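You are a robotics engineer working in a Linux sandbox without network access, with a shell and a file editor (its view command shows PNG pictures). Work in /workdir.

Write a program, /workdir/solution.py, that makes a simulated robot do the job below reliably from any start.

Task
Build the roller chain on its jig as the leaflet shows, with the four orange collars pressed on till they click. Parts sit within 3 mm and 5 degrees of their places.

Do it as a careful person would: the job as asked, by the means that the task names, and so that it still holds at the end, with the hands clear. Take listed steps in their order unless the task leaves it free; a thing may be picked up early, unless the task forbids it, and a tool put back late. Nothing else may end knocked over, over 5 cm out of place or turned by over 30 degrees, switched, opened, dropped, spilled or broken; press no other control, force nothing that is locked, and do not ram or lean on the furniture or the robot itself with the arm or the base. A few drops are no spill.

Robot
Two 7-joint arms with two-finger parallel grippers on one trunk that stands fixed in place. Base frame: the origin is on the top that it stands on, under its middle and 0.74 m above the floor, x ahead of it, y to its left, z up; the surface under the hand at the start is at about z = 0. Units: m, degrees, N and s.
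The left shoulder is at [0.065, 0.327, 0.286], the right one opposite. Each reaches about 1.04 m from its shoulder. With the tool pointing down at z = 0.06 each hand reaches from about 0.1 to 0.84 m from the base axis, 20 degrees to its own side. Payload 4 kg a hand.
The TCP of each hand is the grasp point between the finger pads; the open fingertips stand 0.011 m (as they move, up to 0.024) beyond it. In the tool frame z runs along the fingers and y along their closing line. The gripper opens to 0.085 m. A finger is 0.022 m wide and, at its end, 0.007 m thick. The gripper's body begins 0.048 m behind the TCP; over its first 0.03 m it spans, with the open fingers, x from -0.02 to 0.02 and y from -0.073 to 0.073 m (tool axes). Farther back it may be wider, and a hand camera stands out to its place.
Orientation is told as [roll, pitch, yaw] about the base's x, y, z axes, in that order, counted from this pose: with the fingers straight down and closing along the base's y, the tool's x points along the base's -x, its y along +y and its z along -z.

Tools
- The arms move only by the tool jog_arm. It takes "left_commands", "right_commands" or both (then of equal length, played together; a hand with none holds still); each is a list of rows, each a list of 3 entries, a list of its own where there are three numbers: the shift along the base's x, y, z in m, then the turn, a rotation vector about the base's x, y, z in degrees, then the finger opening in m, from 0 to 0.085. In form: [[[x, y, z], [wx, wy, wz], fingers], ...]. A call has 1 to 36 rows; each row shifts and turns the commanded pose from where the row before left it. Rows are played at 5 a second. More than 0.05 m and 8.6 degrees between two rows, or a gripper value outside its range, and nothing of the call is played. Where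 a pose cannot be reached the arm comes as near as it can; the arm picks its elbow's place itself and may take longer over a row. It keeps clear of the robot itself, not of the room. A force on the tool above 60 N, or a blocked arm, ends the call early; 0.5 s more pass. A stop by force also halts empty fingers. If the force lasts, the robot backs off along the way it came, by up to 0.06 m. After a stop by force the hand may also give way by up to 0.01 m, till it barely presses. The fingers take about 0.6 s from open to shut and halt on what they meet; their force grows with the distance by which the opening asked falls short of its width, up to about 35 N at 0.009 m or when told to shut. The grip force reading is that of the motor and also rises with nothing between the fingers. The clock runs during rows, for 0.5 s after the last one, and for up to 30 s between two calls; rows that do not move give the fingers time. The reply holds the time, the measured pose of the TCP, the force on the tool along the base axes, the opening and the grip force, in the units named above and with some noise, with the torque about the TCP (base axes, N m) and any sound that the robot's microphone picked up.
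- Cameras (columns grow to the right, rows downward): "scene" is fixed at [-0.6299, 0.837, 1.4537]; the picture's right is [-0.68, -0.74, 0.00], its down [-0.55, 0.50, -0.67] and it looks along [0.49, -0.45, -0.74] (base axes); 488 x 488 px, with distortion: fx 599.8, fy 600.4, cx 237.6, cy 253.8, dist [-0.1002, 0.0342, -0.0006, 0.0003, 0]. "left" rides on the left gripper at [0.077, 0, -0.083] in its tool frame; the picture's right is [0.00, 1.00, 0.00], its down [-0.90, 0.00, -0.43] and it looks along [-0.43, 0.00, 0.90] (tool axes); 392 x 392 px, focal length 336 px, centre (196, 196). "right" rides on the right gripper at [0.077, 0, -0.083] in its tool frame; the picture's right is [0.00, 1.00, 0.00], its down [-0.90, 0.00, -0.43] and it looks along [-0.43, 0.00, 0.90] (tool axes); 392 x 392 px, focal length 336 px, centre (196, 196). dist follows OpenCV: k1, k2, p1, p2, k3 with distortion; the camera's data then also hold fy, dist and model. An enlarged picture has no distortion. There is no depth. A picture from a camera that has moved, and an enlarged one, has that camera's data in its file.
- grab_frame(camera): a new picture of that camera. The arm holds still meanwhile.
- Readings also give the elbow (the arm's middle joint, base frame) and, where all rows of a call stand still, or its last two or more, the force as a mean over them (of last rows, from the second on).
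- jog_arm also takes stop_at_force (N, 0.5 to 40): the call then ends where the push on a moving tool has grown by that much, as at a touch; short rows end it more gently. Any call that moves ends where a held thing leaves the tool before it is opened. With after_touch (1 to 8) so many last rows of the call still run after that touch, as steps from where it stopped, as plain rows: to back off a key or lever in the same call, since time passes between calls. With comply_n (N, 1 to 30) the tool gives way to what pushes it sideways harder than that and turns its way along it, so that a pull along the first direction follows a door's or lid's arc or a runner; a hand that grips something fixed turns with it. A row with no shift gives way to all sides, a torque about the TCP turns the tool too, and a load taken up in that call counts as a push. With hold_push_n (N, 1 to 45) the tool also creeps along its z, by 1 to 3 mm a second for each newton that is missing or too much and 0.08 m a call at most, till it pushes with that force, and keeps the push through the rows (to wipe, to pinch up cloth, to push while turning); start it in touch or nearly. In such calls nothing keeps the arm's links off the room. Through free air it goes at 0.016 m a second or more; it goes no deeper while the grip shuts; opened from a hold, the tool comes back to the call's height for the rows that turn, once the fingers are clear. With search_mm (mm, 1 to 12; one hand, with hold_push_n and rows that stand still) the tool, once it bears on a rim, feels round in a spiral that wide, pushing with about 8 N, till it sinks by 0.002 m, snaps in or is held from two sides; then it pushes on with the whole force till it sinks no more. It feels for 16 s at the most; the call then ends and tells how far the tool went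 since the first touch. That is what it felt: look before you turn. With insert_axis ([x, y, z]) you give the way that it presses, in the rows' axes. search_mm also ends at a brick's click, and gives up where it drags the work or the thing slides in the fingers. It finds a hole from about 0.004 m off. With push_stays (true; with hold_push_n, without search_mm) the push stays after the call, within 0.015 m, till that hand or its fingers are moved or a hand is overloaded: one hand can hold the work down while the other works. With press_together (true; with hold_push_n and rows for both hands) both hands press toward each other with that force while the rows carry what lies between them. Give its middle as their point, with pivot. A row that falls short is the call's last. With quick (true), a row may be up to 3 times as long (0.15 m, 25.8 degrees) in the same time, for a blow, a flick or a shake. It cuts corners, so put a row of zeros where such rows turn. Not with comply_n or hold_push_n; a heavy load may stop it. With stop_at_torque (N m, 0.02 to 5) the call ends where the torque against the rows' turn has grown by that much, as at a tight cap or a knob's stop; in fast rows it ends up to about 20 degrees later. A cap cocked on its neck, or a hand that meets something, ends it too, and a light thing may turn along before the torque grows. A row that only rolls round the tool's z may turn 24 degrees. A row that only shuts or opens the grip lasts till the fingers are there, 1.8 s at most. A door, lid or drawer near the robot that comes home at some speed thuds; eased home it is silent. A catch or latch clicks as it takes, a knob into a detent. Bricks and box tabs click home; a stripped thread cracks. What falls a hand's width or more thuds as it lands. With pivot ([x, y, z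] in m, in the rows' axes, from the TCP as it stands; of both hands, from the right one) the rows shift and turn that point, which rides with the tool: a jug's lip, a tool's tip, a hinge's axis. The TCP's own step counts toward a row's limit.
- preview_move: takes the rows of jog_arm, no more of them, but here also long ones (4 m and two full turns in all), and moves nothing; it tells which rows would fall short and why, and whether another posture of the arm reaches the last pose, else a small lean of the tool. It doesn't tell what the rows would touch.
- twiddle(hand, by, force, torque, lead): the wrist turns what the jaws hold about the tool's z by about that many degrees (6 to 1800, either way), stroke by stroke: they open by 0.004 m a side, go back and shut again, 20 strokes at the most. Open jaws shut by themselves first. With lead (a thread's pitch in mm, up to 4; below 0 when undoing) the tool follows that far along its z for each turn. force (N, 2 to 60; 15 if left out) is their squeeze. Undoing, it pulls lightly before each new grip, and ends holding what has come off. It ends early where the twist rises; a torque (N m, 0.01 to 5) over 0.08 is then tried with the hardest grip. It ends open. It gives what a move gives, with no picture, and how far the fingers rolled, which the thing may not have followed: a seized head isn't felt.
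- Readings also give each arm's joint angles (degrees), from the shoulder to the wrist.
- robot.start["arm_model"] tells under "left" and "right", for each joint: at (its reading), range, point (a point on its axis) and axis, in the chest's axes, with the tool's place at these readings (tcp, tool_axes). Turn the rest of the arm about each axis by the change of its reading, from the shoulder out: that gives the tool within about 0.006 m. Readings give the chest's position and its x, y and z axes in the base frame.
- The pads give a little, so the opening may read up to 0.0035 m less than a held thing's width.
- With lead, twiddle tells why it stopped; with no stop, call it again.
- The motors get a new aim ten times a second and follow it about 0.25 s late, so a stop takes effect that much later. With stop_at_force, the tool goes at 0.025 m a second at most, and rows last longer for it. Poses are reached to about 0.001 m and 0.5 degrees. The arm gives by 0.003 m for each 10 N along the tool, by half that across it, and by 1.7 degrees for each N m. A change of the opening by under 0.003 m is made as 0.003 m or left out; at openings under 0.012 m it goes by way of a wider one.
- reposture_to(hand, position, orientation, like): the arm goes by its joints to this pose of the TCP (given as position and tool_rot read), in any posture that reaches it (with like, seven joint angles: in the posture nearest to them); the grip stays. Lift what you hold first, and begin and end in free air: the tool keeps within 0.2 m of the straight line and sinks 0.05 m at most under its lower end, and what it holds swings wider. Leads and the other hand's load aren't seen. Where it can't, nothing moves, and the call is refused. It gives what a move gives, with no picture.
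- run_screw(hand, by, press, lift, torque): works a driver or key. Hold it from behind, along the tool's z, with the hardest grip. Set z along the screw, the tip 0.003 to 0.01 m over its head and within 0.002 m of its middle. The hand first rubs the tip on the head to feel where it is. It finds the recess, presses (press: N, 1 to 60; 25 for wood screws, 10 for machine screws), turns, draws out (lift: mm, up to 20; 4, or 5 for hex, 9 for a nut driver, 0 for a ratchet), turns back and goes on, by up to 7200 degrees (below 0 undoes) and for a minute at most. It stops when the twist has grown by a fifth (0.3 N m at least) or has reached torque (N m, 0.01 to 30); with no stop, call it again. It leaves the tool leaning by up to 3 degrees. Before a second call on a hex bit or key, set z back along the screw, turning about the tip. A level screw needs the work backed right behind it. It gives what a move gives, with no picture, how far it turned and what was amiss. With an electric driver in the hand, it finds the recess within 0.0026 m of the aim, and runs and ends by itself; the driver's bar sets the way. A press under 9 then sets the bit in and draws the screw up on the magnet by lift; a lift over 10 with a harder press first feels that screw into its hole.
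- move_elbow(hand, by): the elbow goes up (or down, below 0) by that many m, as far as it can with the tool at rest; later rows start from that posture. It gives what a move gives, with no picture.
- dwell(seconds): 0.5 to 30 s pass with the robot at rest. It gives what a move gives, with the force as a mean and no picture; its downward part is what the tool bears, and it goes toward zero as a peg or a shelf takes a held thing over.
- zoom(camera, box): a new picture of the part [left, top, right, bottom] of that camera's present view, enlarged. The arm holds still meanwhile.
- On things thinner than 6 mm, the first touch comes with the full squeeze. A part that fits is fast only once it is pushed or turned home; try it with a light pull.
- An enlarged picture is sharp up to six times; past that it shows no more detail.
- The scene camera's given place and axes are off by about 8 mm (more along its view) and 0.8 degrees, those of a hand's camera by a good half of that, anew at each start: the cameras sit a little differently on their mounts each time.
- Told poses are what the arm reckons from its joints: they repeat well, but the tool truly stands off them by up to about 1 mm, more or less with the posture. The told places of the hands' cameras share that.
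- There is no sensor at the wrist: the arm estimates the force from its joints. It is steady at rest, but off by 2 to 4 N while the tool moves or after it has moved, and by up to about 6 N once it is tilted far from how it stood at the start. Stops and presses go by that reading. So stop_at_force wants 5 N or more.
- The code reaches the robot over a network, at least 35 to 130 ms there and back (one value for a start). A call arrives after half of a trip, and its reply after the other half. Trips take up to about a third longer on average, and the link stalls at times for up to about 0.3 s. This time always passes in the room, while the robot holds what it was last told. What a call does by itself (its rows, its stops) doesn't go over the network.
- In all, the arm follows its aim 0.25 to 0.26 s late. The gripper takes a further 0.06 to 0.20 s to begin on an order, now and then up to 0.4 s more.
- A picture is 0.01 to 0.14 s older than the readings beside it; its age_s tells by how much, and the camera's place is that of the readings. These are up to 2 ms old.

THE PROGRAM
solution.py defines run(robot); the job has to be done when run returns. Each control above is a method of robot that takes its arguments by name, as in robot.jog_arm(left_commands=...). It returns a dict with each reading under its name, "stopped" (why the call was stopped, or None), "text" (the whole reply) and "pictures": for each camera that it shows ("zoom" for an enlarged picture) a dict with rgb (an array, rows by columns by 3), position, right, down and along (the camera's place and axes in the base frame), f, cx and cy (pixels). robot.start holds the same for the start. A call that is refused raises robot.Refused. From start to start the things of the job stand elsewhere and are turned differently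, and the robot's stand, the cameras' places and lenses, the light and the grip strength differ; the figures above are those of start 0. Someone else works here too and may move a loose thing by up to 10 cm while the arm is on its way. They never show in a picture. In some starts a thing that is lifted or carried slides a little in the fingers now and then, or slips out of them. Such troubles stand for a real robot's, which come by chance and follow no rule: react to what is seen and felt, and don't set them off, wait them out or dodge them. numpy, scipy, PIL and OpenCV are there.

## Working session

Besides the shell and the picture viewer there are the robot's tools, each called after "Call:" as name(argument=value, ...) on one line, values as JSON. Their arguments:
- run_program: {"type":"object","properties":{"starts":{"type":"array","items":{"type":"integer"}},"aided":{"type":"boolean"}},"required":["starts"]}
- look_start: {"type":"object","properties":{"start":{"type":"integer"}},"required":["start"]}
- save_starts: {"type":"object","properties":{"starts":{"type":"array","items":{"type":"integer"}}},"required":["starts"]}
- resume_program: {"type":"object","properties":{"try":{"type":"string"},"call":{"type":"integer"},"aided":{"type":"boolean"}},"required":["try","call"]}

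Start 0 reads:
clock: 0.0
left_position: [0.4175, 0.3482, 0.3494]
left_tool_rot: [0.0, -0.1, 0.1]
left_contact_force: [0.0, 0.0, 0.0]
left_moment: [0.0, 0.0, 0.0]
left_opening: 0.085
left_grasp_force: 0.1
left_joint angles: [118.4, -42.0, 71.7, 93.4, 40.1, 99.5, 135.4]
left_elbow: [0.1999, 0.5689, 0.6029]
right_position: [0.3722, -0.0573, 0.3342]
right_tool_rot: [0.0, 0.0, 0.0]
right_contact_force: [0.0, 0.0, 0.0]
right_moment: [0.0, 0.0, 0.0]
right_opening: 0.085
right_grasp_force: 0.0
right_joint angles: [32.4, 14.9, -11.4, 84.5, 3.0, 81.0, 136.0]
right_elbow: [0.153, -0.2769, 0.693]
chest position: [-0.0002, -0.0001, 0.2858]
chest axes: [[1.0, 0.0004, 0.0], [-0.0004, 1.0, 0.0], [0.0, 0.0, 1.0]]
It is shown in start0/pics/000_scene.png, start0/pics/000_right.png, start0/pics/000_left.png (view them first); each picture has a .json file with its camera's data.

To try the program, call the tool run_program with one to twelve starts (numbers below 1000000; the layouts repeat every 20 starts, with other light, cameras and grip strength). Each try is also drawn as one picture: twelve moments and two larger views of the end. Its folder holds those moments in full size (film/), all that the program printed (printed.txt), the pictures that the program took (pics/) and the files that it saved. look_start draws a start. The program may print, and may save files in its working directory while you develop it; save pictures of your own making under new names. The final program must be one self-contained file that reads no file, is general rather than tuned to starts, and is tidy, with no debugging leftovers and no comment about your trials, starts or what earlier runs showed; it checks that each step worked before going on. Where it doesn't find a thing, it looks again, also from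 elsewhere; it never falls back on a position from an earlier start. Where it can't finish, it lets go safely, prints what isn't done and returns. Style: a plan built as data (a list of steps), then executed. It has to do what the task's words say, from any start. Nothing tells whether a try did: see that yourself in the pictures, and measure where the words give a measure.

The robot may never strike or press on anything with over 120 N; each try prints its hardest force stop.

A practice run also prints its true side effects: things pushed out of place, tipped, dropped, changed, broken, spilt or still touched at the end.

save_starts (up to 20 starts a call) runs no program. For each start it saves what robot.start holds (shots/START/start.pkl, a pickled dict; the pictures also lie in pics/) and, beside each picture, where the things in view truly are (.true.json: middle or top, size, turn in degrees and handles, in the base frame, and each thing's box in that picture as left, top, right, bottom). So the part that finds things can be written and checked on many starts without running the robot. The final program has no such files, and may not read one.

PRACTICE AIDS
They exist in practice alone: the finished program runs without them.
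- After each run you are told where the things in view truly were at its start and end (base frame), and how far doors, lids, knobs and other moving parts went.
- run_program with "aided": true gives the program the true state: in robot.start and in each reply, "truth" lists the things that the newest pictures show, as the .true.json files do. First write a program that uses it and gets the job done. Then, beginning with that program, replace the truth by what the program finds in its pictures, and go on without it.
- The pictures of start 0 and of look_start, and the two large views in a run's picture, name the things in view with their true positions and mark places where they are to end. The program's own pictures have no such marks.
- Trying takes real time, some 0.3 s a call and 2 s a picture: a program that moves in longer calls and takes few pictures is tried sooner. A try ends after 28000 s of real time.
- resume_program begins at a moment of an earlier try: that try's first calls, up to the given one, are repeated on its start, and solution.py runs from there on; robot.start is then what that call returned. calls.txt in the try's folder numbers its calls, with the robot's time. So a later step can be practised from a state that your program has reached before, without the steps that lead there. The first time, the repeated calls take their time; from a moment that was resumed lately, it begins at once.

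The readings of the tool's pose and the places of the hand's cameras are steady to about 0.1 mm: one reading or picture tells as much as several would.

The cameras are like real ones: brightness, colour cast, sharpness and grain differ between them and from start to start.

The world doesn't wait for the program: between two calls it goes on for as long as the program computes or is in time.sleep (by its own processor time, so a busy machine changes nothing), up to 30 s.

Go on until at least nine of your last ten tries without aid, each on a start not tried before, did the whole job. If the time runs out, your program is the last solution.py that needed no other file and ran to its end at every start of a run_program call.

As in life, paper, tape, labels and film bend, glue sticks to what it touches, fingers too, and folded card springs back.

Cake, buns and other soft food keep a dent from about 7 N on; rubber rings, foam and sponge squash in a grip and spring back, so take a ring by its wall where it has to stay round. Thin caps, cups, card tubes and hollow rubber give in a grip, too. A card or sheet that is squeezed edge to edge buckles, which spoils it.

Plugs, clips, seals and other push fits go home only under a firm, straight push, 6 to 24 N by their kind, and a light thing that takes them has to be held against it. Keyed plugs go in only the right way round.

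```bash
cd /workdir; ls -laR . | head -50; cat start0/pics/*.json; nproc; free -g; python3 -c "import cv2, scipy, numpy; print(cv2.__version__, scipy.__version__, numpy.__version__)"
```

```text
.:
total 16
drwxr-xr-x  4 agent agent 4096 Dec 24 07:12 .
drwxr-xr-x 22 root  root  4096 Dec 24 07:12 ..
drwxr-xr-x  2 agent agent 4096 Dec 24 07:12 pics
drwxr-xr-x  3 agent agent 4096 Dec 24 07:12 start0

./pics:
total 8
drwxr-xr-x 2 agent agent 4096 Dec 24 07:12 .
drwxr-xr-x 4 agent agent 4096 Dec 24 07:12 ..

./start0:
total 12
drwxr-xr-x 3 agent agent 4096 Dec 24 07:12 .
drwxr-xr-x 4 agent agent 4096 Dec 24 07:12 ..
drwxr-xr-x 2 agent agent 4096 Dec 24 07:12 pics

./start0/pics:
total 848
drwxr-xr-x 2 agent agent   4096 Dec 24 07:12 .
drwxr-xr-x 3 agent agent   4096 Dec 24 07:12 ..
-rw-r--r-- 1 agent agent    194 Jan  1  1970 000_left.json
-rw-r--r-- 1 agent agent 253614 Jan  1  1970 000_left.png
-rw-r--r-- 1 agent agent    196 Jan  1  1970 000_right.json
-rw-r--r-- 1 agent agent 235660 Jan  1  1970 000_right.png
-rw-r--r-- 1 agent agent    277 Jan  1  1970 000_scene.json
-rw-r--r-- 1 agent agent 353672 Jan  1  1970 000_scene.png
{"position": [0.341, 0.3484, 0.4326], "right": [-0.0029, 1.0, -0.0003], "down": [0.9021, 0.0028, 0.4316], "along": [0.4316, 0.001, -0.9021], "f": 336.1, "cx": 196.0, "cy": 196.0, "age_s": 0.025}{"position": [0.2946, -0.0578, 0.417], "right": [-0.0005, 1.0, -0.001], "down": [0.9024, 0.0008, 0.4308], "along": [0.4308, -0.0007, -0.9024], "f": 336.1, "cx": 196.0, "cy": 196.0, "age_s": 0.046}{"position": [-0.6299, 0.837, 1.4537], "right": [-0.6778, -0.7353, 0.0], "down": [-0.5465, 0.5038, -0.669], "along": [0.4919, -0.4534, -0.7433], "f": 599.8, "cx": 237.6, "cy": 253.8, "fy": 600.4, "dist": [-0.1002, 0.0342, -0.0006, 0.0003, 0], "model": "radial", "age_s":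 0.012}2
               total        used        free      shared  buff/cache   available
Mem:               3           0           3           0           0           3
Swap:              0           0           0
4.12.0 1.16.1 2.3.5
```

View /workdir/start0/pics/000_scene.png

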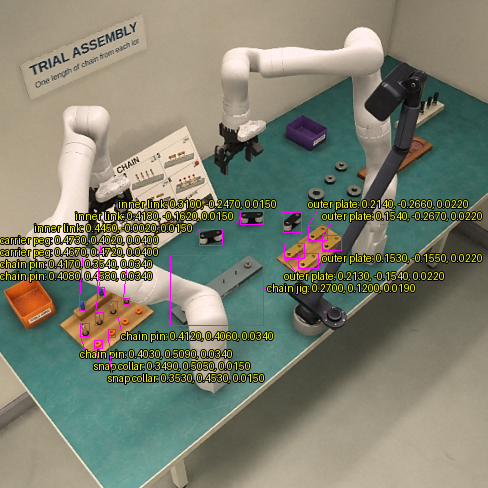

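View /workdir/start0/pics/000_right.png

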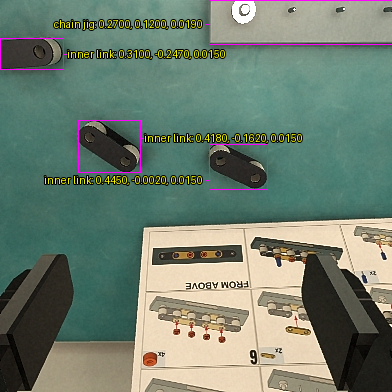

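View /workdir/start0/pics/000_left.png

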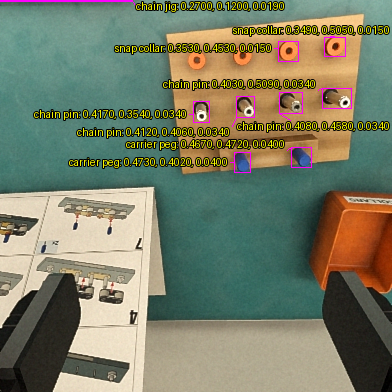

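Call:
save_starts(starts=[0,1,2,3,4,5,6,7,8,9,10,11,12,13,14,15,16,17,18,19])

```text
shots/0: start.pkl, pics/000_scene.true.json, pics/000_right.true.json, pics/000_left.true.json
shots/1: start.pkl, pics/000_scene.true.json, pics/000_right.true.json, pics/000_left.true.json
shots/2: start.pkl, pics/000_scene.true.json, pics/000_right.true.json, pics/000_left.true.json
shots/3: start.pkl, pics/000_scene.true.json, pics/000_right.true.json, pics/000_left.true.json
shots/4: start.pkl, pics/000_scene.true.json, pics/000_right.true.json, pics/000_left.true.json
shots/5: start.pkl, pics/000_scene.true.json, pics/000_right.true.json, pics/000_left.true.json
shots/6: start.pkl, pics/000_scene.true.json, pics/000_right.true.json, pics/000_left.true.json
shots/7: start.pkl, pics/000_scene.true.json, pics/000_right.true.json, pics/000_left.true.json
shots/8: start.pkl, pics/000_scene.true.json, pics/000_right.true.json, pics/000_left.true.json
shots/9: start.pkl, pics/000_scene.true.json, pics/000_right.true.json, pics/000_left.true.json
shots/10: start.pkl, pics/000_scene.true.json, pics/000_right.true.json, pics/000_left.true.json
shots/11: start.pkl, pics/000_scene.true.json, pics/000_right.true.json, pics/000_left.true.json
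shots/12: start.pkl, pics/000_scene.true.json, pics/000_right.true.json, pics/000_left.true.json
shots/13: start.pkl, pics/000_scene.true.json, pics/000_right.true.json, pics/000_left.true.json
shots/14: start.pkl, pics/000_scene.true.json, pics/000_right.true.json, pics/000_left.true.json
shots/15: start.pkl, pics/000_scene.true.json, pics/000_right.true.json, pics/000_left.true.json
shots/16: start.pkl, pics/000_scene.true.json, pics/000_right.true.json, pics/000_left.true.json
shots/17: start.pkl, pics/000_scene.true.json, pics/000_right.true.json, pics/000_left.true.json
shots/18: start.pkl, pics/000_scene.true.json, pics/000_right.true.json, pics/000_left.true.json
shots/19: start.pkl, pics/000_scene.true.json, pics/000_right.true.json, pics/000_left.true.json
```

Call:
look_start(start=1)

```text
clock: 0.0
left_position: [0.0628, 0.677, 0.3316]
left_tool_rot: [0.1, -0.1, -0.1]
left_contact_force: [0.0, 0.0, 0.0]
left_moment: [0.0, 0.0, 0.0]
left_opening: 0.0852
left_grasp_force: 0.1
left_joint angles: [-80.8, 5.1, 9.9, 96.7, -1.0, 78.3, -88.9]
left_elbow: [0.0611, 0.369, 0.705]
right_position: [0.3761, 0.0055, 0.3309]
right_tool_rot: [0.1, 0.0, 0.0]
right_contact_force: [0.0, 0.0, 0.0]
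right_moment: [0.0, 0.0, 0.0]
right_opening: 0.0852
right_grasp_force: 0.1
right_joint angles: [47.1, 20.7, 0.9, 76.4, -0.4, 82.9, 133.8]
right_elbow: [0.165, -0.2249, 0.6793]
chest position: [0.0001, -0.0001, 0.2859]
chest axes: [[1.0, 0.0, 0.0], [0.0, 1.0, 0.0], [0.0, 0.0, 1.0]]
pictures: runs/002_start1/pics/000_scene.png, runs/002_start1/pics/000_right.png, runs/002_start1/pics/000_left.png
```

```bash
cd /workdir; cat shots/0/pics/000_scene.true.json; echo; python3 -c "
import pickle
d=pickle.load(open('shots/0/start.pkl','rb'))
for k,v in d.items():
    if k=='pictures':
        for c,p in v.items(): print(c,{a:(b if a!='rgb' else b.shape) for a,b in p.items()})
    else: print(k,repr(v))
"
```

```text
{"time_s": 0.0, "things": [{"name": "chain jig", "centre": [0.27, 0.12, 0.019], "size": [0.32, 0.064, 0.039], "yaw": -90.0, "tilt": 0, "foot_top_z": [0.0, 0.039], "box": [170, 255, 263, 325]}, {"name": "chain pin", "centre": [0.403, 0.509, 0.034], "size": [0.019, 0.019, 0.048], "yaw": -85.0, "tilt": 0, "foot_top_z": [0.01, 0.058], "box": [80, 323, 89, 336]}, {"name": "chain pin", "centre": [0.408, 0.458, 0.034], "size": [0.019, 0.019, 0.048], "yaw": -15.0, "tilt": 0, "foot_top_z": [0.01, 0.058], "box": [95, 312, 103, 325]}, {"name": "chain pin", "centre": [0.412, 0.406, 0.034], "size": [0.019, 0.019, 0.048], "yaw": 55.0, "tilt": 0, "foot_top_z": [0.01, 0.058], "box": [109, 301, 117, 315]}, {"name": "chain pin", "centre": [0.417, 0.354, 0.034], "size": [0.019, 0.019, 0.048], "yaw": 125.0, "tilt": 0, "foot_top_z": [0.01, 0.058], "box": [123, 298, 129, 304]}, {"name": "carrier peg", "centre": [0.467, 0.472, 0.04], "size": [0.015, 0.015, 0.053], "yaw": 95.0, "tilt": 0, "foot_top_z": [0.013, 0.066], "box": [79, 301, 85, 310]}, {"name": "carrier peg", "centre": [0.473, 0.402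, 0.04], "size": [0.015, 0.015, 0.053], "yaw": 95.0, "tilt": 0, "foot_top_z": [0.013, 0.066], "box": [97, 287, 104, 297]}, {"name": "outer plate", "centre": [0.153, -0.155, 0.022], "size": [0.078, 0.028, 0.004], "yaw": -89.0, "tilt": 0, "foot_top_z": [0.02, 0.024], "box": [298, 253, 318, 268]}, {"name": "outer plate", "centre": [0.154, -0.267, 0.022], "size": [0.078, 0.028, 0.004], "yaw": -89.0, "tilt": 0, "foot_top_z": [0.02, 0.024], "box": [322, 235, 341, 250]}, {"name": "outer plate", "centre": [0.213, -0.154, 0.022], "size": [0.078, 0.028, 0.004], "yaw": -89.0, "tilt": 0, "foot_top_z": [0.02, 0.024], "box": [284, 243, 304, 258]}, {"name": "outer plate", "centre": [0.214, -0.266, 0.022], "size": [0.078, 0.028, 0.004], "yaw": -89.0, "tilt": 0, "foot_top_z": [0.02, 0.024], "box": [308, 225, 327, 240]}, {"name": "inner link", "centre": [0.445, -0.002, 0.015], "size": [0.078, 0.028, 0.031], "yaw": -116.0, "tilt": 0, "foot_top_z": [0.0, 0.031], "box": [199, 229, 222, 245]}, {"name": "inner link", "centre": [0.31, -0.247, 0.015], "size": [0.078, 0.028, 0.031], "yaw": -86.0, "tilt": 0, "foot_top_z": [0.0, 0.031], "box": [283, 212, 301, 232]}, {"name": "inner link", "centre": [0.418, -0.162, 0.015], "size": [0.078, 0.028, 0.031], "yaw": -128.0, "tilt": 0, "foot_top_z": [0.0, 0.031], "box": [240, 211, 263, 224]}, {"name": "snap collar", "centre": [0.349, 0.505, 0.015], "size": [0.02, 0.02, 0.009], "yaw": 95.0, "tilt": 0, "foot_top_z": [0.01, 0.019], "box": [94, 340, 102, 348]}, {"name": "snap collar", "centre": [0.353, 0.453, 0.015], "size": [0.02, 0.02, 0.009], "yaw": 95.0, "tilt": 0, "foot_top_z": [0.01, 0.019], "box": [108, 329, 115, 337]}]}
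stopped None
text 'clock: 0.0\nleft_position: [0.4175, 0.3482, 0.3494]\nleft_tool_rot: [0.0, -0.1, 0.1]\nleft_contact_force: [0.0, 0.0, 0.0]\nleft_moment: [0.0, 0.0, 0.0]\nleft_opening: 0.085\nleft_grasp_force: 0.1\nleft_joint angles: [118.4, -42.0, 71.7, 93.4, 40.1, 99.5, 135.4]\nleft_elbow: [0.1999, 0.5689, 0.6029]\nright_position: [0.3722, -0.0573, 0.3342]\nright_tool_rot: [0.0, 0.0, 0.0]\nright_contact_force: [0.0, 0.0, 0.0]\nright_moment: [0.0, 0.0, 0.0]\nright_opening: 0.085\nright_grasp_force: 0.0\nright_joint angles: [32.4, 14.9, -11.4, 84.5, 3.0, 81.0, 136.0]\nright_elbow: [0.153, -0.2769, 0.693]\nchest position: [-0.0002, -0.0001, 0.2858]\nchest axes: [[1.0, 0.0004, 0.0], [-0.0004, 1.0, 0.0], [0.0, 0.0, 1.0]]'
clock 0.0
left_position [0.4175, 0.3482, 0.3494]
left_tool_rot [0.0, -0.1, 0.1]
left_contact_force [0.0, 0.0, 0.0]
left_moment [0.0, 0.0, 0.0]
left_opening 0.085
left_grasp_force 0.1
left_joint angles [118.4, -42.0, 71.7, 93.4, 40.1, 99.5, 135.4]
left_elbow [0.1999, 0.5689, 0.6029]
right_position [0.3722, -0.0573, 0.3342]
right_tool_rot [0.0, 0.0, 0.0]
right_contact_force [0.0, 0.0, 0.0]
right_moment [0.0, 0.0, 0.0]
right_opening 0.085
right_grasp_force 0.0
right_joint angles [32.4, 14.9, -11.4, 84.5, 3.0, 81.0, 136.0]
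right_elbow [0.153, -0.2769, 0.693]
chest position [-0.0002, -0.0001, 0.2858]
chest axes [[1.0, 0.0004, 0.0], [-0.0004, 1.0, 0.0], [0.0, 0.0, 1.0]]
scene {'position': array([-0.6299,  0.837 ,  1.4537]), 'right': array([-0.6778, -0.7353,  0.    ]), 'down': array([-0.5465,  0.5038, -0.669 ]), 'along': array([ 0.4919, -0.4534, -0.7433]), 'f': 599.8, 'cx': 237.6, 'cy': 253.8, 'fy': 600.4, 'dist': array([-0.1002,  0.0342, -0.0006,  0.0003,  0.    ]), 'model': 'radial', 'age_s': 0.012, 'rgb': (488, 488, 3)}
right {'position': array([ 0.2946, -0.0578,  0.417 ]), 'right': array([-5.e-04,  1.e+00, -1.e-03]), 'down': array([9.024e-01, 8.000e-04, 4.308e-01]), 'along': array([ 4.308e-01, -7.000e-04, -9.024e-01]), 'f': 336.1, 'cx': 196.0, 'cy': 196.0, 'age_s': 0.046, 'rgb': (392, 392, 3)}
left {'position': array([0.341 , 0.3484, 0.4326]), 'right': array([-2.9e-03,  1.0e+00, -3.0e-04]), 'down': array([0.9021, 0.0028, 0.4316]), 'along': array([ 0.4316,  0.001 , -0.9021]), 'f': 336.1, 'cx': 196.0, 'cy': 196.0, 'age_s': 0.025, 'rgb': (392, 392, 3)}
arm_model {'left': {'at': [118.41, -41.97, 71.67, 93.4, 40.11, 99.49, 135.42], 'range': [[-175.0, 175.0], [-126.0, 126.0], [-175.0, 175.0], [2.0, 145.0], [-175.0, 175.0], [-117.0, 117.0], [-175.0, 175.0]], 'point': [[0.06, 0.33, -0.1283], [0.0647, 0.3274, 0.0], [0.1373, 0.4481, 0.1565], [0.2003, 0.5689, 0.3169], [0.343, 0.4218, 0.3555], [0.4174, 0.3485, 0.3731], [0.4175, 0.3484, 0.2056]], 'axis': [[0.0, 0.0, -1.0], [0.8796, -0.4758, 0.0], [0.3181, 0.5882, 0.7435], [0.6124, 0.4712, -0.6348], [0.7036, -0.691, 0.1658], [0.7006, 0.7135, 0.0007], [0.0011, -0.0001, -1.0]], 'slides': [False, False, False, False, False, False, False], 'tcp': [0.4177, 0.3484, 0.0636], 'tool_axes': [[-1.0, -0.0018, -0.0011], [-0.0018, 1.0, -0.0001], [0.0011, -0.0001, -1.0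]]}, 'right': {'at': [32.41, 14.86, -11.43, 84.49, 2.98, 80.97, 136.01], 'range': [[-175.0, 175.0], [-126.0, 126.0], [-175.0, 175.0], [2.0, 145.0], [-175.0, 175.0], [-117.0, 117.0], [-175.0, 175.0]], 'point': [[0.06, -0.33, -0.1283], [0.0629, -0.3345, 0.0], [0.1118, -0.311, 0.2034], [0.153, -0.2775, 0.407], [0.2969, -0.13, 0.3746], [0.3721, -0.0573, 0.3579], [0.372, -0.0573, 0.1905]], 'axis': [[0.0, 0.0, 1.0], [-0.536, 0.8442, 0.0], [-0.2165, -0.1375, -0.9666], [-0.6871, 0.7248, 0.0508], [-0.7111, -0.6852, 0.1573], [-0.6939, 0.72, -0.0005], [-0.0001, 0.0007, 1.0]], 'slides': [False, False, False, False, False, False, False], 'tcp': [0.372, -0.0574, 0.0484], 'tool_axes': [[-1.0, 0.0008, -0.0001], [0.0008, 1.0, -0.0007], [0.0001, -0.0007, -1.0]]}}
```

```bash
cd /workdir; mkdir -p tmp; python3 -c "
from PIL import Image
import pickle
ims=[Image.fromarray(pickle.load(open(f'shots/{i}/start.pkl','rb'))['pictures']['scene']['rgb']) for i in range(20)]
for k in range(0,20,6):
    M=Image.new('RGB',(488*3,488*2))
    for j,im in enumerate(ims[k:k+6]): M.paste(im,((j%3)*488,(j//3)*488))
    M.save(f'tmp/scenes{k}.png')
print([im.size for im in ims])
"
```

```text
[(488, 488), (488, 488), (488, 488), (488, 488), (488, 488), (488, 488), (488, 488), (488, 488), (488, 488), (488, 488), (488, 488), (488, 488), (488, 488), (488, 488), (488, 488), (488, 488), (488, 488), (488, 488), (488, 488), (488, 488)]
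```

View /workdir/tmp/scenes0.png

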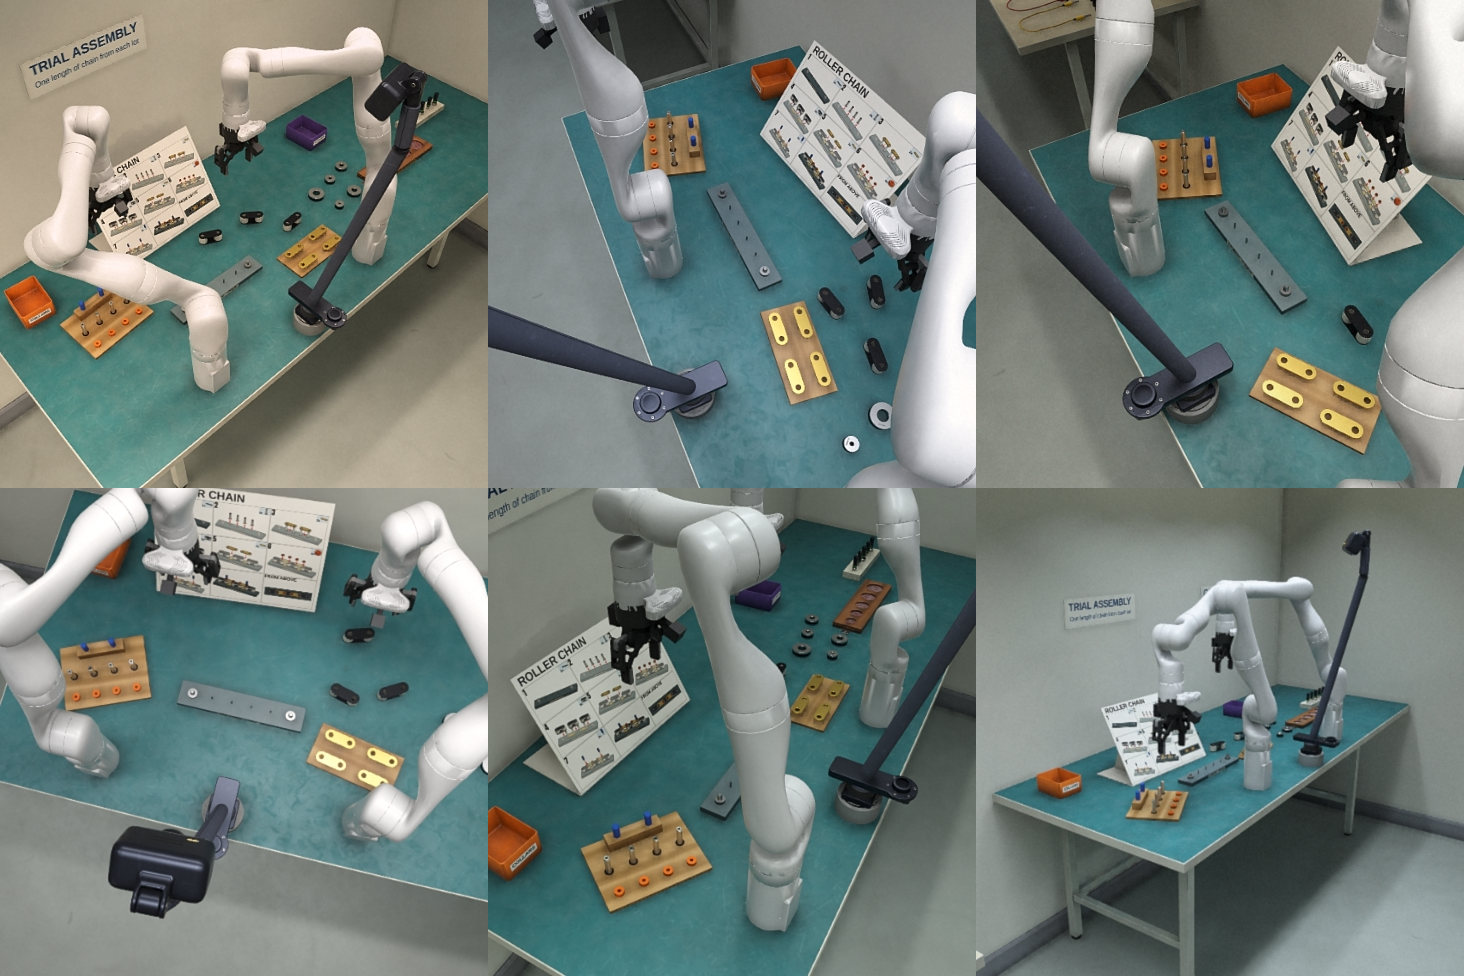

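View /workdir/tmp/scenes6.png

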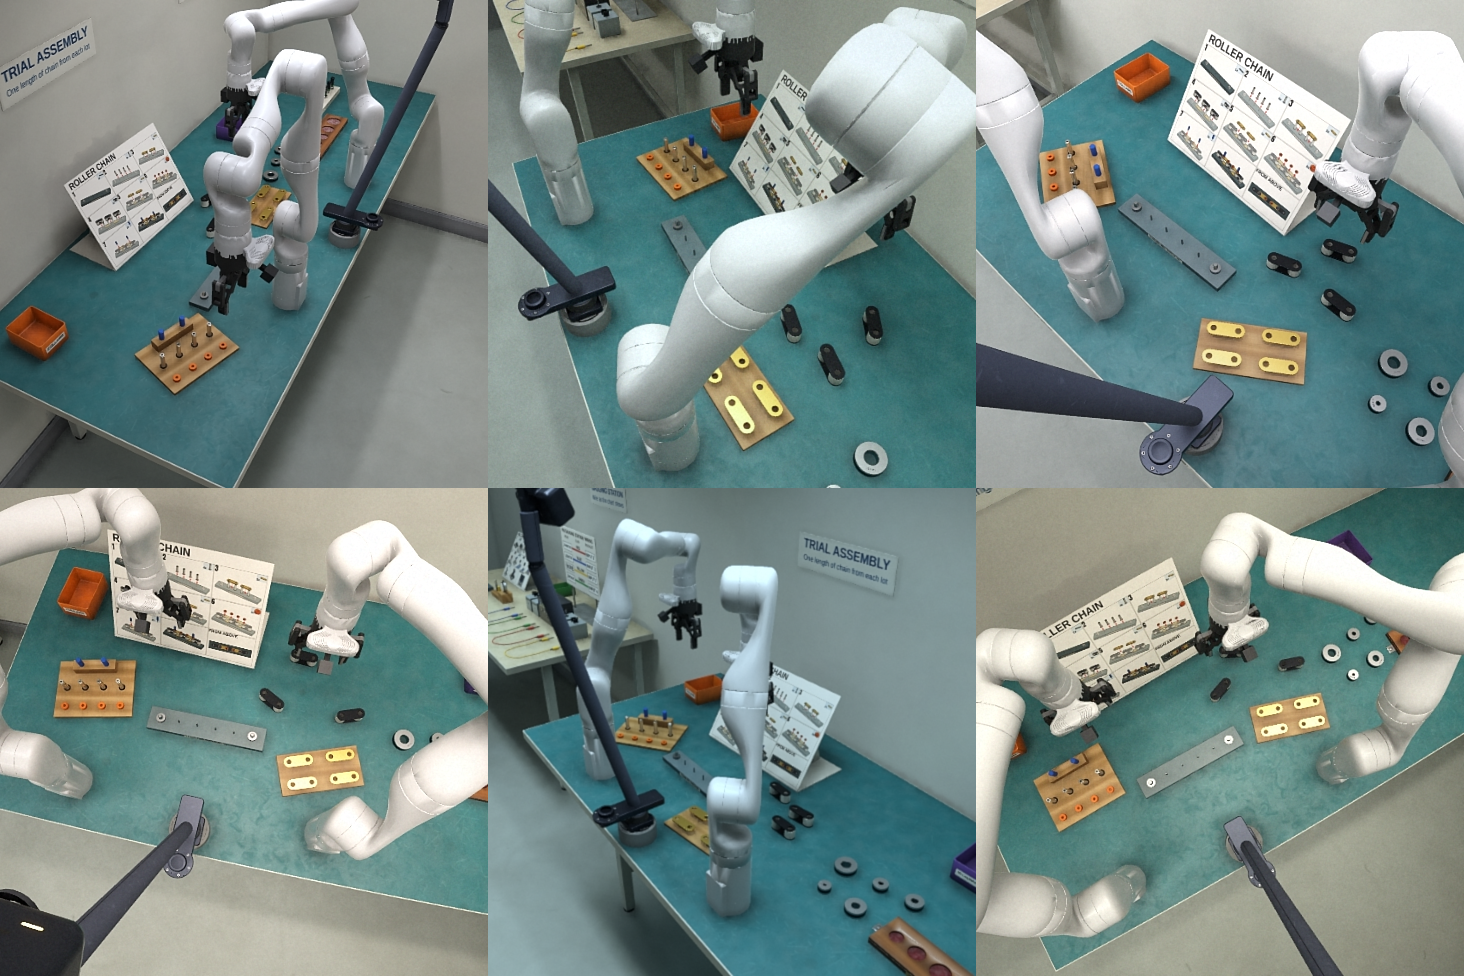

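```bash
cd /workdir; python3 -c "
import pickle,json
for i in range(20):
    d=pickle.load(open(f'shots/{i}/start.pkl','rb'))
    T={}
    for c in ['scene','left','right']:
        for t in json.load(open(f'shots/{i}/pics/000_{c}.true.json'))['things']:
            T[(t['name'],tuple(t['centre']))]=t
    print(i,'L',d['left_position'],'R',d['right_position'], 'cam',d['pictures']['scene']['position'])
    names=sorted(set(k[0] for k in T))
    for n in names:
        print('   ',n,' '.join('(%.3f %.3f %d)'%(k[1][0],k[1][1],T[k]['yaw']) for k in T if k[0]==n))
"
```

```text
0 L [0.4175, 0.3482, 0.3494] R [0.3722, -0.0573, 0.3342] cam [-0.6299  0.837   1.4537]
    carrier peg (0.467 0.472 95) (0.473 0.402 95)
    chain jig (0.270 0.120 -90)
    chain pin (0.403 0.509 -85) (0.408 0.458 -15) (0.412 0.406 55) (0.417 0.354 125)
    inner link (0.445 -0.002 -116) (0.310 -0.247 -86) (0.418 -0.162 -128)
    outer plate (0.153 -0.155 -89) (0.154 -0.267 -89) (0.213 -0.154 -89) (0.214 -0.266 -89)
    snap collar (0.349 0.505 95) (0.353 0.453 95)
1 L [0.0628, 0.677, 0.3316] R [0.3761, 0.0055, 0.3309] cam [-0.0021 -0.1781  0.9719]
    carrier peg (0.282 0.691 74) (0.262 0.624 74)
    chain jig (0.270 0.320 -90)
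    chain pin (0.236 0.749 -106) (0.222 0.700 -36) (0.207 0.650 34) (0.192 0.600 104)
    inner link (0.377 0.059 -81) (0.405 -0.093 -101) (0.492 0.038 -113)
    outer plate (0.234 0.054 -99) (0.217 -0.057 -99) (0.293 0.045 -99) (0.276 -0.066 -99)
    snap collar (0.183 0.765 74) (0.169 0.715 74)
2 L [0.2103, 0.7815, 0.2982] R [0.369, 0.0737, 0.3505] cam [-0.1276 -0.3189  0.8622]
    carrier peg (0.343 0.550 65) (0.313 0.487 65)
    chain jig (0.270 0.220 -90)
    chain pin (0.307 0.614 -115) (0.285 0.567 -45) (0.263 0.520 25) (0.241 0.473 95)
    inner link (0.349 -0.039 -95) (0.366 -0.154 -106) (0.466 -0.113 -88)
    outer plate (0.140 -0.083 -59) (0.197 -0.180 -59) (0.192 -0.053 -59) (0.249 -0.149 -59)
    snap collar (0.257 0.638 65) (0.235 0.591 65)
3 L [0.426, 0.1739, 0.3486] R [0.495, -0.2244, 0.2556] cam [-0.0944 -0.0736  1.444 ]
    carrier peg (0.317 0.437 113) (0.344 0.373 113)
    chain jig (0.270 0.020 -90)
    chain pin (0.245 0.454 -67) (0.265 0.406 3) (0.285 0.358 73) (0.305 0.310 143)
    inner link (0.357 -0.225 -106) (0.522 -0.229 -73) (0.395 -0.342 -60)
    outer plate (0.184 -0.226 -101) (0.163 -0.336 -101) (0.243 -0.237 -101) (0.222 -0.347 -101)
    snap collar (0.194 0.432 113) (0.214 0.385 113)
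4 L [0.4252, 0.175, 0.3442] R [0.4069, -0.2142, 0.3497] cam [-0.1546  0.9261  0.9956]
    carrier peg (0.401 0.345 57) (0.363 0.286 57)
    chain jig (0.270 0.020 -90)
    chain pin (0.374 0.414 -123) (0.346 0.370 -53) (0.318 0.327 17) (0.289 0.283 87)
    inner link (0.334 -0.230 -116) (0.357 -0.356 -84) (0.426 -0.258 -113)
    outer plate (0.185 -0.253 -89) (0.188 -0.365 -89) (0.245 -0.251 -89) (0.248 -0.363 -89)
    snap collar (0.328 0.444 57) (0.300 0.400 57)
5 L [0.0733, 0.8052, 0.2781] R [0.3688, 0.0735, 0.3513] cam [-0.9273  2.0732  0.8325]
    carrier peg (0.271 0.733 118) (0.304 0.671 118)
    chain jig (0.270 0.320 -90)
    chain pin (0.198 0.742 -62) (0.223 0.697 8) (0.247 0.651 78) (0.272 0.605 148)
    inner link (0.390 0.086 -103) (0.384 -0.102 -119) (0.534 0.045 -59)
    outer plate (0.256 0.075 -71) (0.292 -0.031 -71)
    snap collar (0.150 0.716 118) (0.174 0.671 118) (0.199 0.625 118) (0.224 0.579 118)
6 L [0.0626, 0.6766, 0.3266] R [0.3765, 0.0055, 0.313] cam [-0.3427  1.4834  1.2375]
    carrier peg (0.288 0.644 69) (0.263 0.579 69)
    chain jig (0.270 0.320 -90)
    chain pin (0.248 0.706 -111) (0.229 0.657 -41) (0.211 0.608 29) (0.192 0.560 99)
    inner link (0.395 0.152 -84) (0.424 -0.088 -117) (0.481 0.018 -105)
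    outer plate (0.268 0.013 -90) (0.268 -0.099 -90) (0.328 0.013 -90) (0.328 -0.099 -90)
    snap collar (0.197 0.725 69) (0.178 0.677 69)
7 L [0.4308, 0.1604, 0.3108] R [0.4974, -0.2186, 0.2683] cam [ 0.0173 -0.6218  0.8307]
    carrier peg (0.427 0.414 98) (0.436 0.345 98)
    chain jig (0.270 0.020 -90)
    chain pin (0.362 0.449 -82) (0.369 0.398 -12) (0.376 0.346 58) (0.383 0.294 128)
    inner link (0.370 -0.214 -105) (0.390 -0.330 -100) (0.518 -0.295 -119)
    outer plate (0.177 -0.228 -86) (0.185 -0.340 -86) (0.237 -0.224 -86) (0.245 -0.336 -86)
    snap collar (0.307 0.442 98) (0.314 0.390 98)
8 L [0.0678, 0.8052, 0.2598] R [0.3772, 0.0026, 0.2709] cam [-0.11   -0.1424  0.9125]
    carrier peg (0.307 0.639 58) (0.270 0.580 58)
    chain jig (0.270 0.320 -90)
    chain pin (0.279 0.708 -122) (0.251 0.663 -52) (0.224 0.619 18)
    inner link (0.381 0.092 -72) (0.381 -0.054 -92) (0.494 0.021 -70)
    outer plate (0.129 0.051 -57) (0.190 -0.042 -57) (0.179 0.084 -57) (0.240 -0.009 -57)
    snap collar (0.232 0.737 58) (0.205 0.693 58) (0.177 0.649 58)
9 L [0.435, 0.1499, 0.2437] R [0.4059, -0.2163, 0.2733] cam [-0.0348 -0.1205  1.0438]
    carrier peg (0.372 0.401 102) (0.387 0.333 102)
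    chain jig (0.270 0.020 -90)
    chain pin (0.305 0.431 -78) (0.316 0.380 -8) (0.327 0.329 62) (0.338 0.278 132)
    inner link (0.384 -0.136 -119) (0.385 -0.354 -70) (0.531 -0.203 -93)
    outer plate (0.174 -0.256 -71) (0.211 -0.361 -71) (0.230 -0.236 -71) (0.268 -0.341 -71)
    snap collar (0.251 0.419 102) (0.262 0.368 102)
10 L [0.4435, 0.4465, 0.2996] R [0.3767, 0.0056, 0.2665] cam [-0.5278 -1.1276  1.0144]
    carrier peg (0.309 0.509 127) (0.351 0.453 127)
    chain jig (0.270 0.120 -90)
    chain pin (0.235 0.507 -53) (0.267 0.466 17) (0.298 0.424 87) (0.330 0.383 157)
    inner link (0.414 -0.082 -91) (0.320 -0.209 -87) (0.391 -0.199 -80)
    outer plate (0.112 -0.048 -81) (0.128 -0.159 -81) (0.171 -0.039 -81)
    snap collar (0.191 0.474 127) (0.223 0.432 127) (0.254 0.391 127)
11 L [0.4312, 0.1598, 0.309] R [0.4239, -0.1781, 0.3037] cam [0.1144 0.0162 1.0966]
    carrier peg (0.423 0.373 92) (0.425 0.304 92)
    chain jig (0.270 0.020 -90)
    chain pin (0.362 0.415 -88) (0.363 0.363 -18) (0.364 0.311 52) (0.366 0.259 122)
    inner link (0.412 -0.158 -69) (0.379 -0.383 -107) (0.501 -0.248 -116)
    outer plate (0.231 -0.234 -107) (0.197 -0.341 -107) (0.288 -0.251 -107) (0.255 -0.358 -107)
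    snap collar (0.307 0.413 92) (0.308 0.361 92)
12 L [0.4151, 0.1995, 0.2805] R [0.425, -0.1756, 0.3213] cam [-0.4727  0.8738  0.8845]
    carrier peg (0.396 0.393 76) (0.379 0.325 76)
    chain jig (0.270 0.020 -90)
    chain pin (0.348 0.449 -104) (0.336 0.399 -34) (0.323 0.348 36) (0.311 0.298 106)
    inner link (0.333 -0.266 -105) (0.386 -0.368 -71) (0.389 -0.233 -87)
    outer plate (0.193 -0.229 -84) (0.204 -0.340 -84) (0.253 -0.223 -84) (0.264 -0.334 -84)
    snap collar (0.295 0.462 76) (0.282 0.412 76)
13 L [0.4272, 0.1698, 0.3335] R [0.4394, -0.136, 0.2667] cam [0.1116 1.1785 0.7976]
    carrier peg (0.356 0.389 61) (0.321 0.328 61)
    chain jig (0.270 0.020 -90)
    chain pin (0.324 0.456 -119) (0.299 0.410 -49) (0.274 0.365 21) (0.248 0.320 91)
    inner link (0.358 -0.215 -113) (0.368 -0.368 -73) (0.495 -0.253 -108)
    outer plate (0.209 -0.245 -100) (0.190 -0.355 -100) (0.268 -0.255 -100) (0.249 -0.365 -100)
    snap collar (0.277 0.483 61) (0.251 0.437 61)
14 L [0.4408, 0.1303, 0.3019] R [0.4156, -0.1974, 0.3322] cam [-0.4075  1.1351  1.27  ]
    carrier peg (0.383 0.346 59) (0.348 0.286 59)
    chain jig (0.270 0.020 -90)
    chain pin (0.353 0.414 -121) (0.327 0.369 -51) (0.301 0.324 19) (0.274 0.279 89)
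    inner link (0.441 -0.193 -102) (0.363 -0.384 -122) (0.540 -0.291 -127)
    outer plate (0.154 -0.266 -83) (0.169 -0.377 -83) (0.213 -0.258 -83) (0.228 -0.369 -83)
    snap collar (0.306 0.442 59) (0.280 0.397 59)
15 L [0.5029, 0.2074, 0.2407] R [0.3648, -0.0908, 0.3376] cam [-0.7136  0.8193  1.3497]
    carrier peg (0.351 0.429 97) (0.359 0.360 97)
    chain jig (0.220 0.070 -90)
    chain pin (0.286 0.465 -83) (0.292 0.414 -13) (0.298 0.362 57) (0.304 0.310 127)
    inner link (0.348 -0.107 -93) (0.334 -0.340 -94) (0.423 -0.260 -89)
    outer plate (0.167 -0.233 -71) (0.204 -0.339 -71) (0.224 -0.213 -71) (0.260 -0.319 -71)
    snap collar (0.231 0.459 97) (0.237 0.407 97)
16 L [0.3602, 0.5059, 0.336] R [0.3689, 0.0727, 0.3427] cam [-0.2899 -0.4954  1.0385]
    carrier peg (0.380 0.716 118) (0.413 0.654 118)
    chain jig (0.270 0.320 -90)
    chain pin (0.307 0.725 -62) (0.332 0.680 8) (0.356 0.634 78) (0.381 0.588 148)
    inner link (0.466 0.119 -105) (0.388 -0.042 -126) (0.403 0.071 -82)
    outer plate (0.186 0.073 -124) (0.124 -0.020 -124) (0.236 0.040 -124) (0.174 -0.053 -124)
    snap collar (0.259 0.699 118) (0.283 0.654 118)
17 L [0.4316, 0.1604, 0.2629] R [0.4326, -0.1564, 0.3324] cam [-0.3536  1.0545  1.367 ]
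    carrier peg (0.366 0.436 113) (0.394 0.372 113)
    chain jig (0.270 0.020 -90)
    chain pin (0.294 0.452 -67) (0.315 0.404 3) (0.335 0.356 73) (0.356 0.308 143)
    inner link (0.380 -0.231 -86) (0.402 -0.345 -89) (0.465 -0.307 -97)
    outer plate (0.249 -0.226 -99) (0.232 -0.337 -99) (0.309 -0.235 -99) (0.292 -0.346 -99)
    snap collar (0.244 0.430 113) (0.264 0.382 113)
18 L [0.1704, 0.6622, 0.3493] R [0.375, 0.0284, 0.2688] cam [-0.4579  1.1653  0.8234]
    carrier peg (0.359 0.669 100) (0.371 0.600 100)
    chain jig (0.270 0.320 -90)
    chain pin (0.292 0.701 -80) (0.301 0.650 -10) (0.310 0.599 60) (0.319 0.548 130)
    inner link (0.374 0.197 -108) (0.371 0.078 -95) (0.379 -0.024 -70)
    outer plate (0.137 0.038 -70) (0.175 -0.067 -70)
    snap collar (0.238 0.692 100) (0.247 0.641 100) (0.256 0.589 100) (0.265 0.538 100)
19 L [0.2086, 0.7816, 0.2892] R [0.3757, 0.0167, 0.3392] cam [-0.4206  0.8289  0.757 ]
    carrier peg (0.278 0.693 105) (0.296 0.625 105)
    chain jig (0.270 0.320 -90)
    chain pin (0.208 0.718 -75) (0.222 0.668 -5) (0.236 0.618 65) (0.250 0.568 135)
    inner link (0.437 0.154 -98) (0.365 -0.105 -121) (0.360 0.045 -119)
    outer plate (0.198 0.041 -112) (0.157 -0.063 -112) (0.254 0.019 -112) (0.213 -0.085 -112)
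    snap collar (0.155 0.704 105) (0.169 0.654 105)
```

```bash
cd /workdir; cat > solution.py <<'EOF'
import numpy as np
from PIL import Image
from scipy.spatial.transform import Rotation as Rot

def run(robot):
    st = robot.start
    def save(r, name, cam='zoom'):
        p = r['pictures'][cam]
        Image.fromarray(p['rgb']).save(name + '.png')
        print(name, p['rgb'].shape, {k: v for k, v in p.items() if k != 'rgb'}, r['clock'])
    r = robot.zoom(camera='scene', box=[265, 35, 455, 225]); save(r, 'leaf')
    print(r['text'])
    k = 0
    for y in (35, 95, 155):
        for x in (265, 325, 385):
            r = robot.zoom(camera='scene', box=[x, y, x + 82, y + 82]); save(r, f'leaf{k}'); k += 1
    r = robot.zoom(camera='scene', box=[140, 100, 222, 182]); save(r, 'pins')
    r = robot.zoom(camera='scene', box=[200, 175, 320, 295]); save(r, 'jig')
    r = robot.jog_arm(right_commands=[[[0, 0, 0.01], [0, 0, 0], 0.085]])
    print(r['text']); print(r.keys(), r['pictures'].keys())
    print([a for a in dir(robot)])
EOF
```

```text
(no output)
```

Call:
run_program(starts=[1], aided=true)

```text
start 1: the program crashed; ended at 0 s after 1 calls; force stops 0; side effects: none; picture: runs/003_start1/film.png
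truly, at the start (base frame, m): chain jig middle [0.27, 0.32, 0.019], turned -90.0 degrees; chain pin middle [0.236, 0.749, 0.034], turned -106.0 degrees; chain pin middle [0.222, 0.7, 0.034], turned -36.0 degrees; chain pin middle [0.207, 0.65, 0.034], turned 34.0 degrees; chain pin middle [0.192, 0.6, 0.034], turned 104.0 degrees; carrier peg middle [0.282, 0.691, 0.04], turned 74.0 degrees; carrier peg middle [0.262, 0.624, 0.04], turned 74.0 degrees; outer plate middle [0.234, 0.054, 0.022], turned -99.0 degrees; outer plate middle [0.217, -0.057, 0.022], turned -99.0 degrees; outer plate middle [0.293, 0.045, 0.022], turned -99.0 degrees; outer plate middle [0.276, -0.066, 0.022], turned -99.0 degrees; inner link middle [0.377, 0.059, 0.015], turned -81.0 degrees; inner link middle [0.405, -0.093, 0.015], turned -101.0 degrees; inner link middle [0.492, 0.038, 0.015], turned -113.0 degrees; snap collar middle [0.183, 0.765, 0.015], turned 74.0 degrees; snap collar middle [0.169, 0.715, 0.015], turned 74.0 degrees
truly, at the end (base frame, m): chain jig middle [0.27, 0.32, 0.019], turned -90.0 degrees; chain pin middle [0.236, 0.749, 0.034], turned -106.0 degrees; chain pin middle [0.222, 0.7, 0.034], turned -36.0 degrees; chain pin middle [0.207, 0.65, 0.034], turned 34.0 degrees; chain pin middle [0.192, 0.6, 0.034], turned 104.0 degrees; carrier peg middle [0.282, 0.691, 0.04], turned 74.0 degrees; carrier peg middle [0.262, 0.624, 0.04], turned 74.0 degrees; outer plate middle [0.234, 0.054, 0.022], turned -99.0 degrees; outer plate middle [0.217, -0.057, 0.022], turned -99.0 degrees; outer plate middle [0.293, 0.045, 0.022], turned -99.0 degrees; outer plate middle [0.276, -0.066, 0.022], turned -99.0 degrees; inner link middle [0.377, 0.059, 0.015], turned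 -81.0 degrees; inner link middle [0.405, -0.093, 0.015], turned -101.0 degrees; inner link middle [0.492, 0.038, 0.015], turned -113.0 degrees; snap collar middle [0.183, 0.765, 0.015], turned 74.0 degrees; snap collar middle [0.169, 0.715, 0.015], turned 74.0 degrees
Traceback (most recent call last):
  File "solution.py", line 11, in run
    r = robot.zoom(camera='scene', box=[265, 35, 455, 225]); save(r, 'leaf')
                                                             ~~~~^^^^^^^^^^^
  File "solution.py", line 10, in save
    print(name, p['rgb'].shape, {k: v for k, v in p.items() if k != 'rgb'}, r['clock'])
                                                                            ~^^^^^^^^^
KeyError: 'clock'
```

```bash
cd /workdir; sed -i "s/, r\['clock'\])/)/" solution.py
```

```text
(no output)
```

Call:
run_program(starts=[1], aided=true)

```text
start 1: the program ran to its end; ended at 5 s after 13 calls; force stops 0; side effects: none; picture: runs/004_start1/film.png
truly, at the start (base frame, m): chain jig middle [0.27, 0.32, 0.019], turned -90.0 degrees; chain pin middle [0.236, 0.749, 0.034], turned -106.0 degrees; chain pin middle [0.222, 0.7, 0.034], turned -36.0 degrees; chain pin middle [0.207, 0.65, 0.034], turned 34.0 degrees; chain pin middle [0.192, 0.6, 0.034], turned 104.0 degrees; carrier peg middle [0.282, 0.691, 0.04], turned 74.0 degrees; carrier peg middle [0.262, 0.624, 0.04], turned 74.0 degrees; outer plate middle [0.234, 0.054, 0.022], turned -99.0 degrees; outer plate middle [0.217, -0.057, 0.022], turned -99.0 degrees; outer plate middle [0.293, 0.045, 0.022], turned -99.0 degrees; outer plate middle [0.276, -0.066, 0.022], turned -99.0 degrees; inner link middle [0.377, 0.059, 0.015], turned -81.0 degrees; inner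 link middle [0.405, -0.093, 0.015], turned -101.0 degrees; inner link middle [0.492, 0.038, 0.015], turned -113.0 degrees; snap collar middle [0.183, 0.765, 0.015], turned 74.0 degrees; snap collar middle [0.169, 0.715, 0.015], turned 74.0 degrees
truly, at the end (base frame, m): chain jig middle [0.27, 0.32, 0.019], turned -90.0 degrees; chain pin middle [0.236, 0.749, 0.034], turned -106.0 degrees; chain pin middle [0.222, 0.7, 0.034], turned -36.0 degrees; chain pin middle [0.207, 0.65, 0.034], turned 34.0 degrees; chain pin middle [0.192, 0.6, 0.034], turned 104.0 degrees; carrier peg middle [0.282, 0.691, 0.04], turned 74.0 degrees; carrier peg middle [0.262, 0.624, 0.04], turned 74.0 degrees; outer plate middle [0.234, 0.054, 0.022], turned -99.0 degrees; outer plate middle [0.217, -0.057, 0.022], turned -99.0 degrees; outer plate middle [0.293, 0.045, 0.022], turned -99.0 degrees; outer plate middle [0.276, -0.066, 0.022], turned -99.0 degrees; inner link middle [0.377, 0.059, 0.015], turned -81.0 degrees; inner link middle [0.405, -0.093, 0.015], turned -101.0 degrees; inner link middle [0.492, 0.038, 0.015], turned -113.0 degrees; snap collar middle [0.183, 0.765, 0.015], turned 74.0 degrees; snap collar middle [0.169, 0.715, 0.015], turned 74.0 degrees
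 -0.8854]), 'f': 2530.0, 'cx': -504.5, 'cy': 581.3, 'age_s': 0.038}
leaf8 (488, 488, 3) {'position': array([-0.0021, -0.1781,  0.9719]), 'right': array([ 0.912 , -0.4103,  0.    ]), 'down': array([-0.3633, -0.8074, -0.4649]), 'along': array([ 0.1907,  0.424 , -0.8854]), 'f': 2458.0, 'cx': -832.3, 'cy': 575.1, 'age_s': 0.028}
pins (488, 488, 3) {'position': array([-0.0021, -0.1781,  0.9719]), 'right': array([ 0.912 , -0.4103,  0.    ]), 'down': array([-0.3633, -0.8074, -0.4649]), 'along': array([ 0.1907,  0.424 , -0.8854]), 'f': 2548.7, 'cx': 576.6, 'cy': 904.4, 'age_s': 0.037}
jig (488, 488, 3) {'position': array([-0.0021, -0.1781,  0.9719]), 'right': array([ 0.912 , -0.4103,  0.    ]), 'down': array([-0.3633, -0.8074, -0.4649]), 'along': array([ 0.1907,  0.424 , -0.8854]), 'f': 1779.8, 'cx': 152.5, 'cy': 320.4, 'age_s': 0.047}
clock: 4.5
left_position: [0.0628, 0.677, 0.3316]
left_tool_rot: [0.1, -0.1, -0.1]
left_contact_force: [-0.2, 0.0, 0.1]
left_moment: [0.0, -0.05, -0.01]
left_opening: 0.0852
left_grasp_force: 0.0
left_joint angles: [-80.8, 5.1, 9.9, 96.7, -1.0, 78.2, -88.9]
left_elbow: [0.0611, 0.369, 0.705]
right_position: [0.376, 0.0055, 0.3416]
right_tool_rot: [0.1, 0.0, 0.0]
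right_contact_force: [1.0, 0.8, -3.3]
right_moment: [-0.14, 0.09, 0.06]
right_opening: 0.0852
right_grasp_force: 0.1
right_joint angles: [47.0, 20.5, 0.8, 74.8, -0.3, 84.6, 133.7]
right_elbow: [0.164, -0.2259, 0.6799]
right joints allow a turn about the tool's z of: [360.0, -50.0]
chest position: [0.0001, -0.0001, 0.2859]
chest axes: [[1.0, 0.0, 0.0], [0.0, 1.0, 0.0], [0.0, 0.0, 1.0]]
dict_keys(['stopped', 'text', 'clock', 'left_position', 'left_tool_rot', 'left_contact_force', 'left_moment', 'left_opening', 'left_grasp_force', 'left_joint angles', 'left_elbow', 'right_position', 'right_tool_rot', 'right_contact_force', 'right_moment', 'right_opening', 'right_grasp_force', 'right_joint angles', 'right_elbow', "right joints allow a turn about the tool's z of", 'chest position', 'chest axes', 'truth', 'pictures']) dict_keys([])
['Refused', '__class__', '__delattr__', '__dict__', '__dir__', '__doc__', '__eq__', '__firstlineno__', '__format__', '__ge__', '__getattr__', '__getattribute__', '__getstate__', '__gt__', '__hash__', '__init__', '__init_subclass__', '__le__', '__lt__', '__module__', '__ne__', '__new__', '__reduce__', '__reduce_ex__', '__repr__', '__setattr__', '__sizeof__', '__static_attributes__', '__str__', '__subclasshook__', '__weakref__', '_answer', '_n', 'start']
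```

```bash
cd /workdir; ls -R runs/004_start1 | head -80; cat runs/004_start1/calls.txt; python3 -c "
from PIL import Image
M=Image.new('RGB',(488*3,488*3))
for k in range(9): M.paste(Image.open(f'runs/004_start1/leaf{k}.png'),((k%3)*488,(k//3)*488))
M.save('tmp/leaf.png')
M=Image.new('RGB',(488*3,488))
for k,n in enumerate(['leaf','pins','jig']): M.paste(Image.open(f'runs/004_start1/{n}.png'),((k%3)*488,0))
M.save('tmp/a.png')
"
```

```text
runs/004_start1:
calls.txt
film
film.png
jig.png
leaf.png
leaf0.png
leaf1.png
leaf2.png
leaf3.png
leaf4.png
leaf5.png
leaf6.png
leaf7.png
leaf8.png
pics
pins.png
printed.txt
solution.py

runs/004_start1/film:
00_0s.png
01_0s.png
02_0s.png
03_0s.png
04_0s.png
05_0s.png
06_5s.png
07_5s.png
08_5s.png
09_5s.png
10_5s.png
11_5s.png

runs/004_start1/pics:
000_left.json
000_left.png
000_right.json
000_right.png
000_scene.json
000_scene.png
001_zoom.json
001_zoom.png
002_zoom.json
002_zoom.png
003_zoom.json
003_zoom.png
004_zoom.json
004_zoom.png
005_zoom.json
005_zoom.png
006_zoom.json
006_zoom.png
007_zoom.json
007_zoom.png
008_zoom.json
008_zoom.png
009_zoom.json
009_zoom.png
010_zoom.json
010_zoom.png
011_zoom.json
011_zoom.png
012_zoom.json
012_zoom.png
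1 0.1 s zoom
2 0.4 s zoom
3 0.7 s zoom
4 1.0 s zoom
5 1.3 s zoom
6 1.6 s zoom
7 1.9 s zoom
8 2.2 s zoom
9 2.5 s zoom
10 2.8 s zoom
11 3.1 s zoom
12 3.5 s zoom
13 4.5 s jog_arm
```

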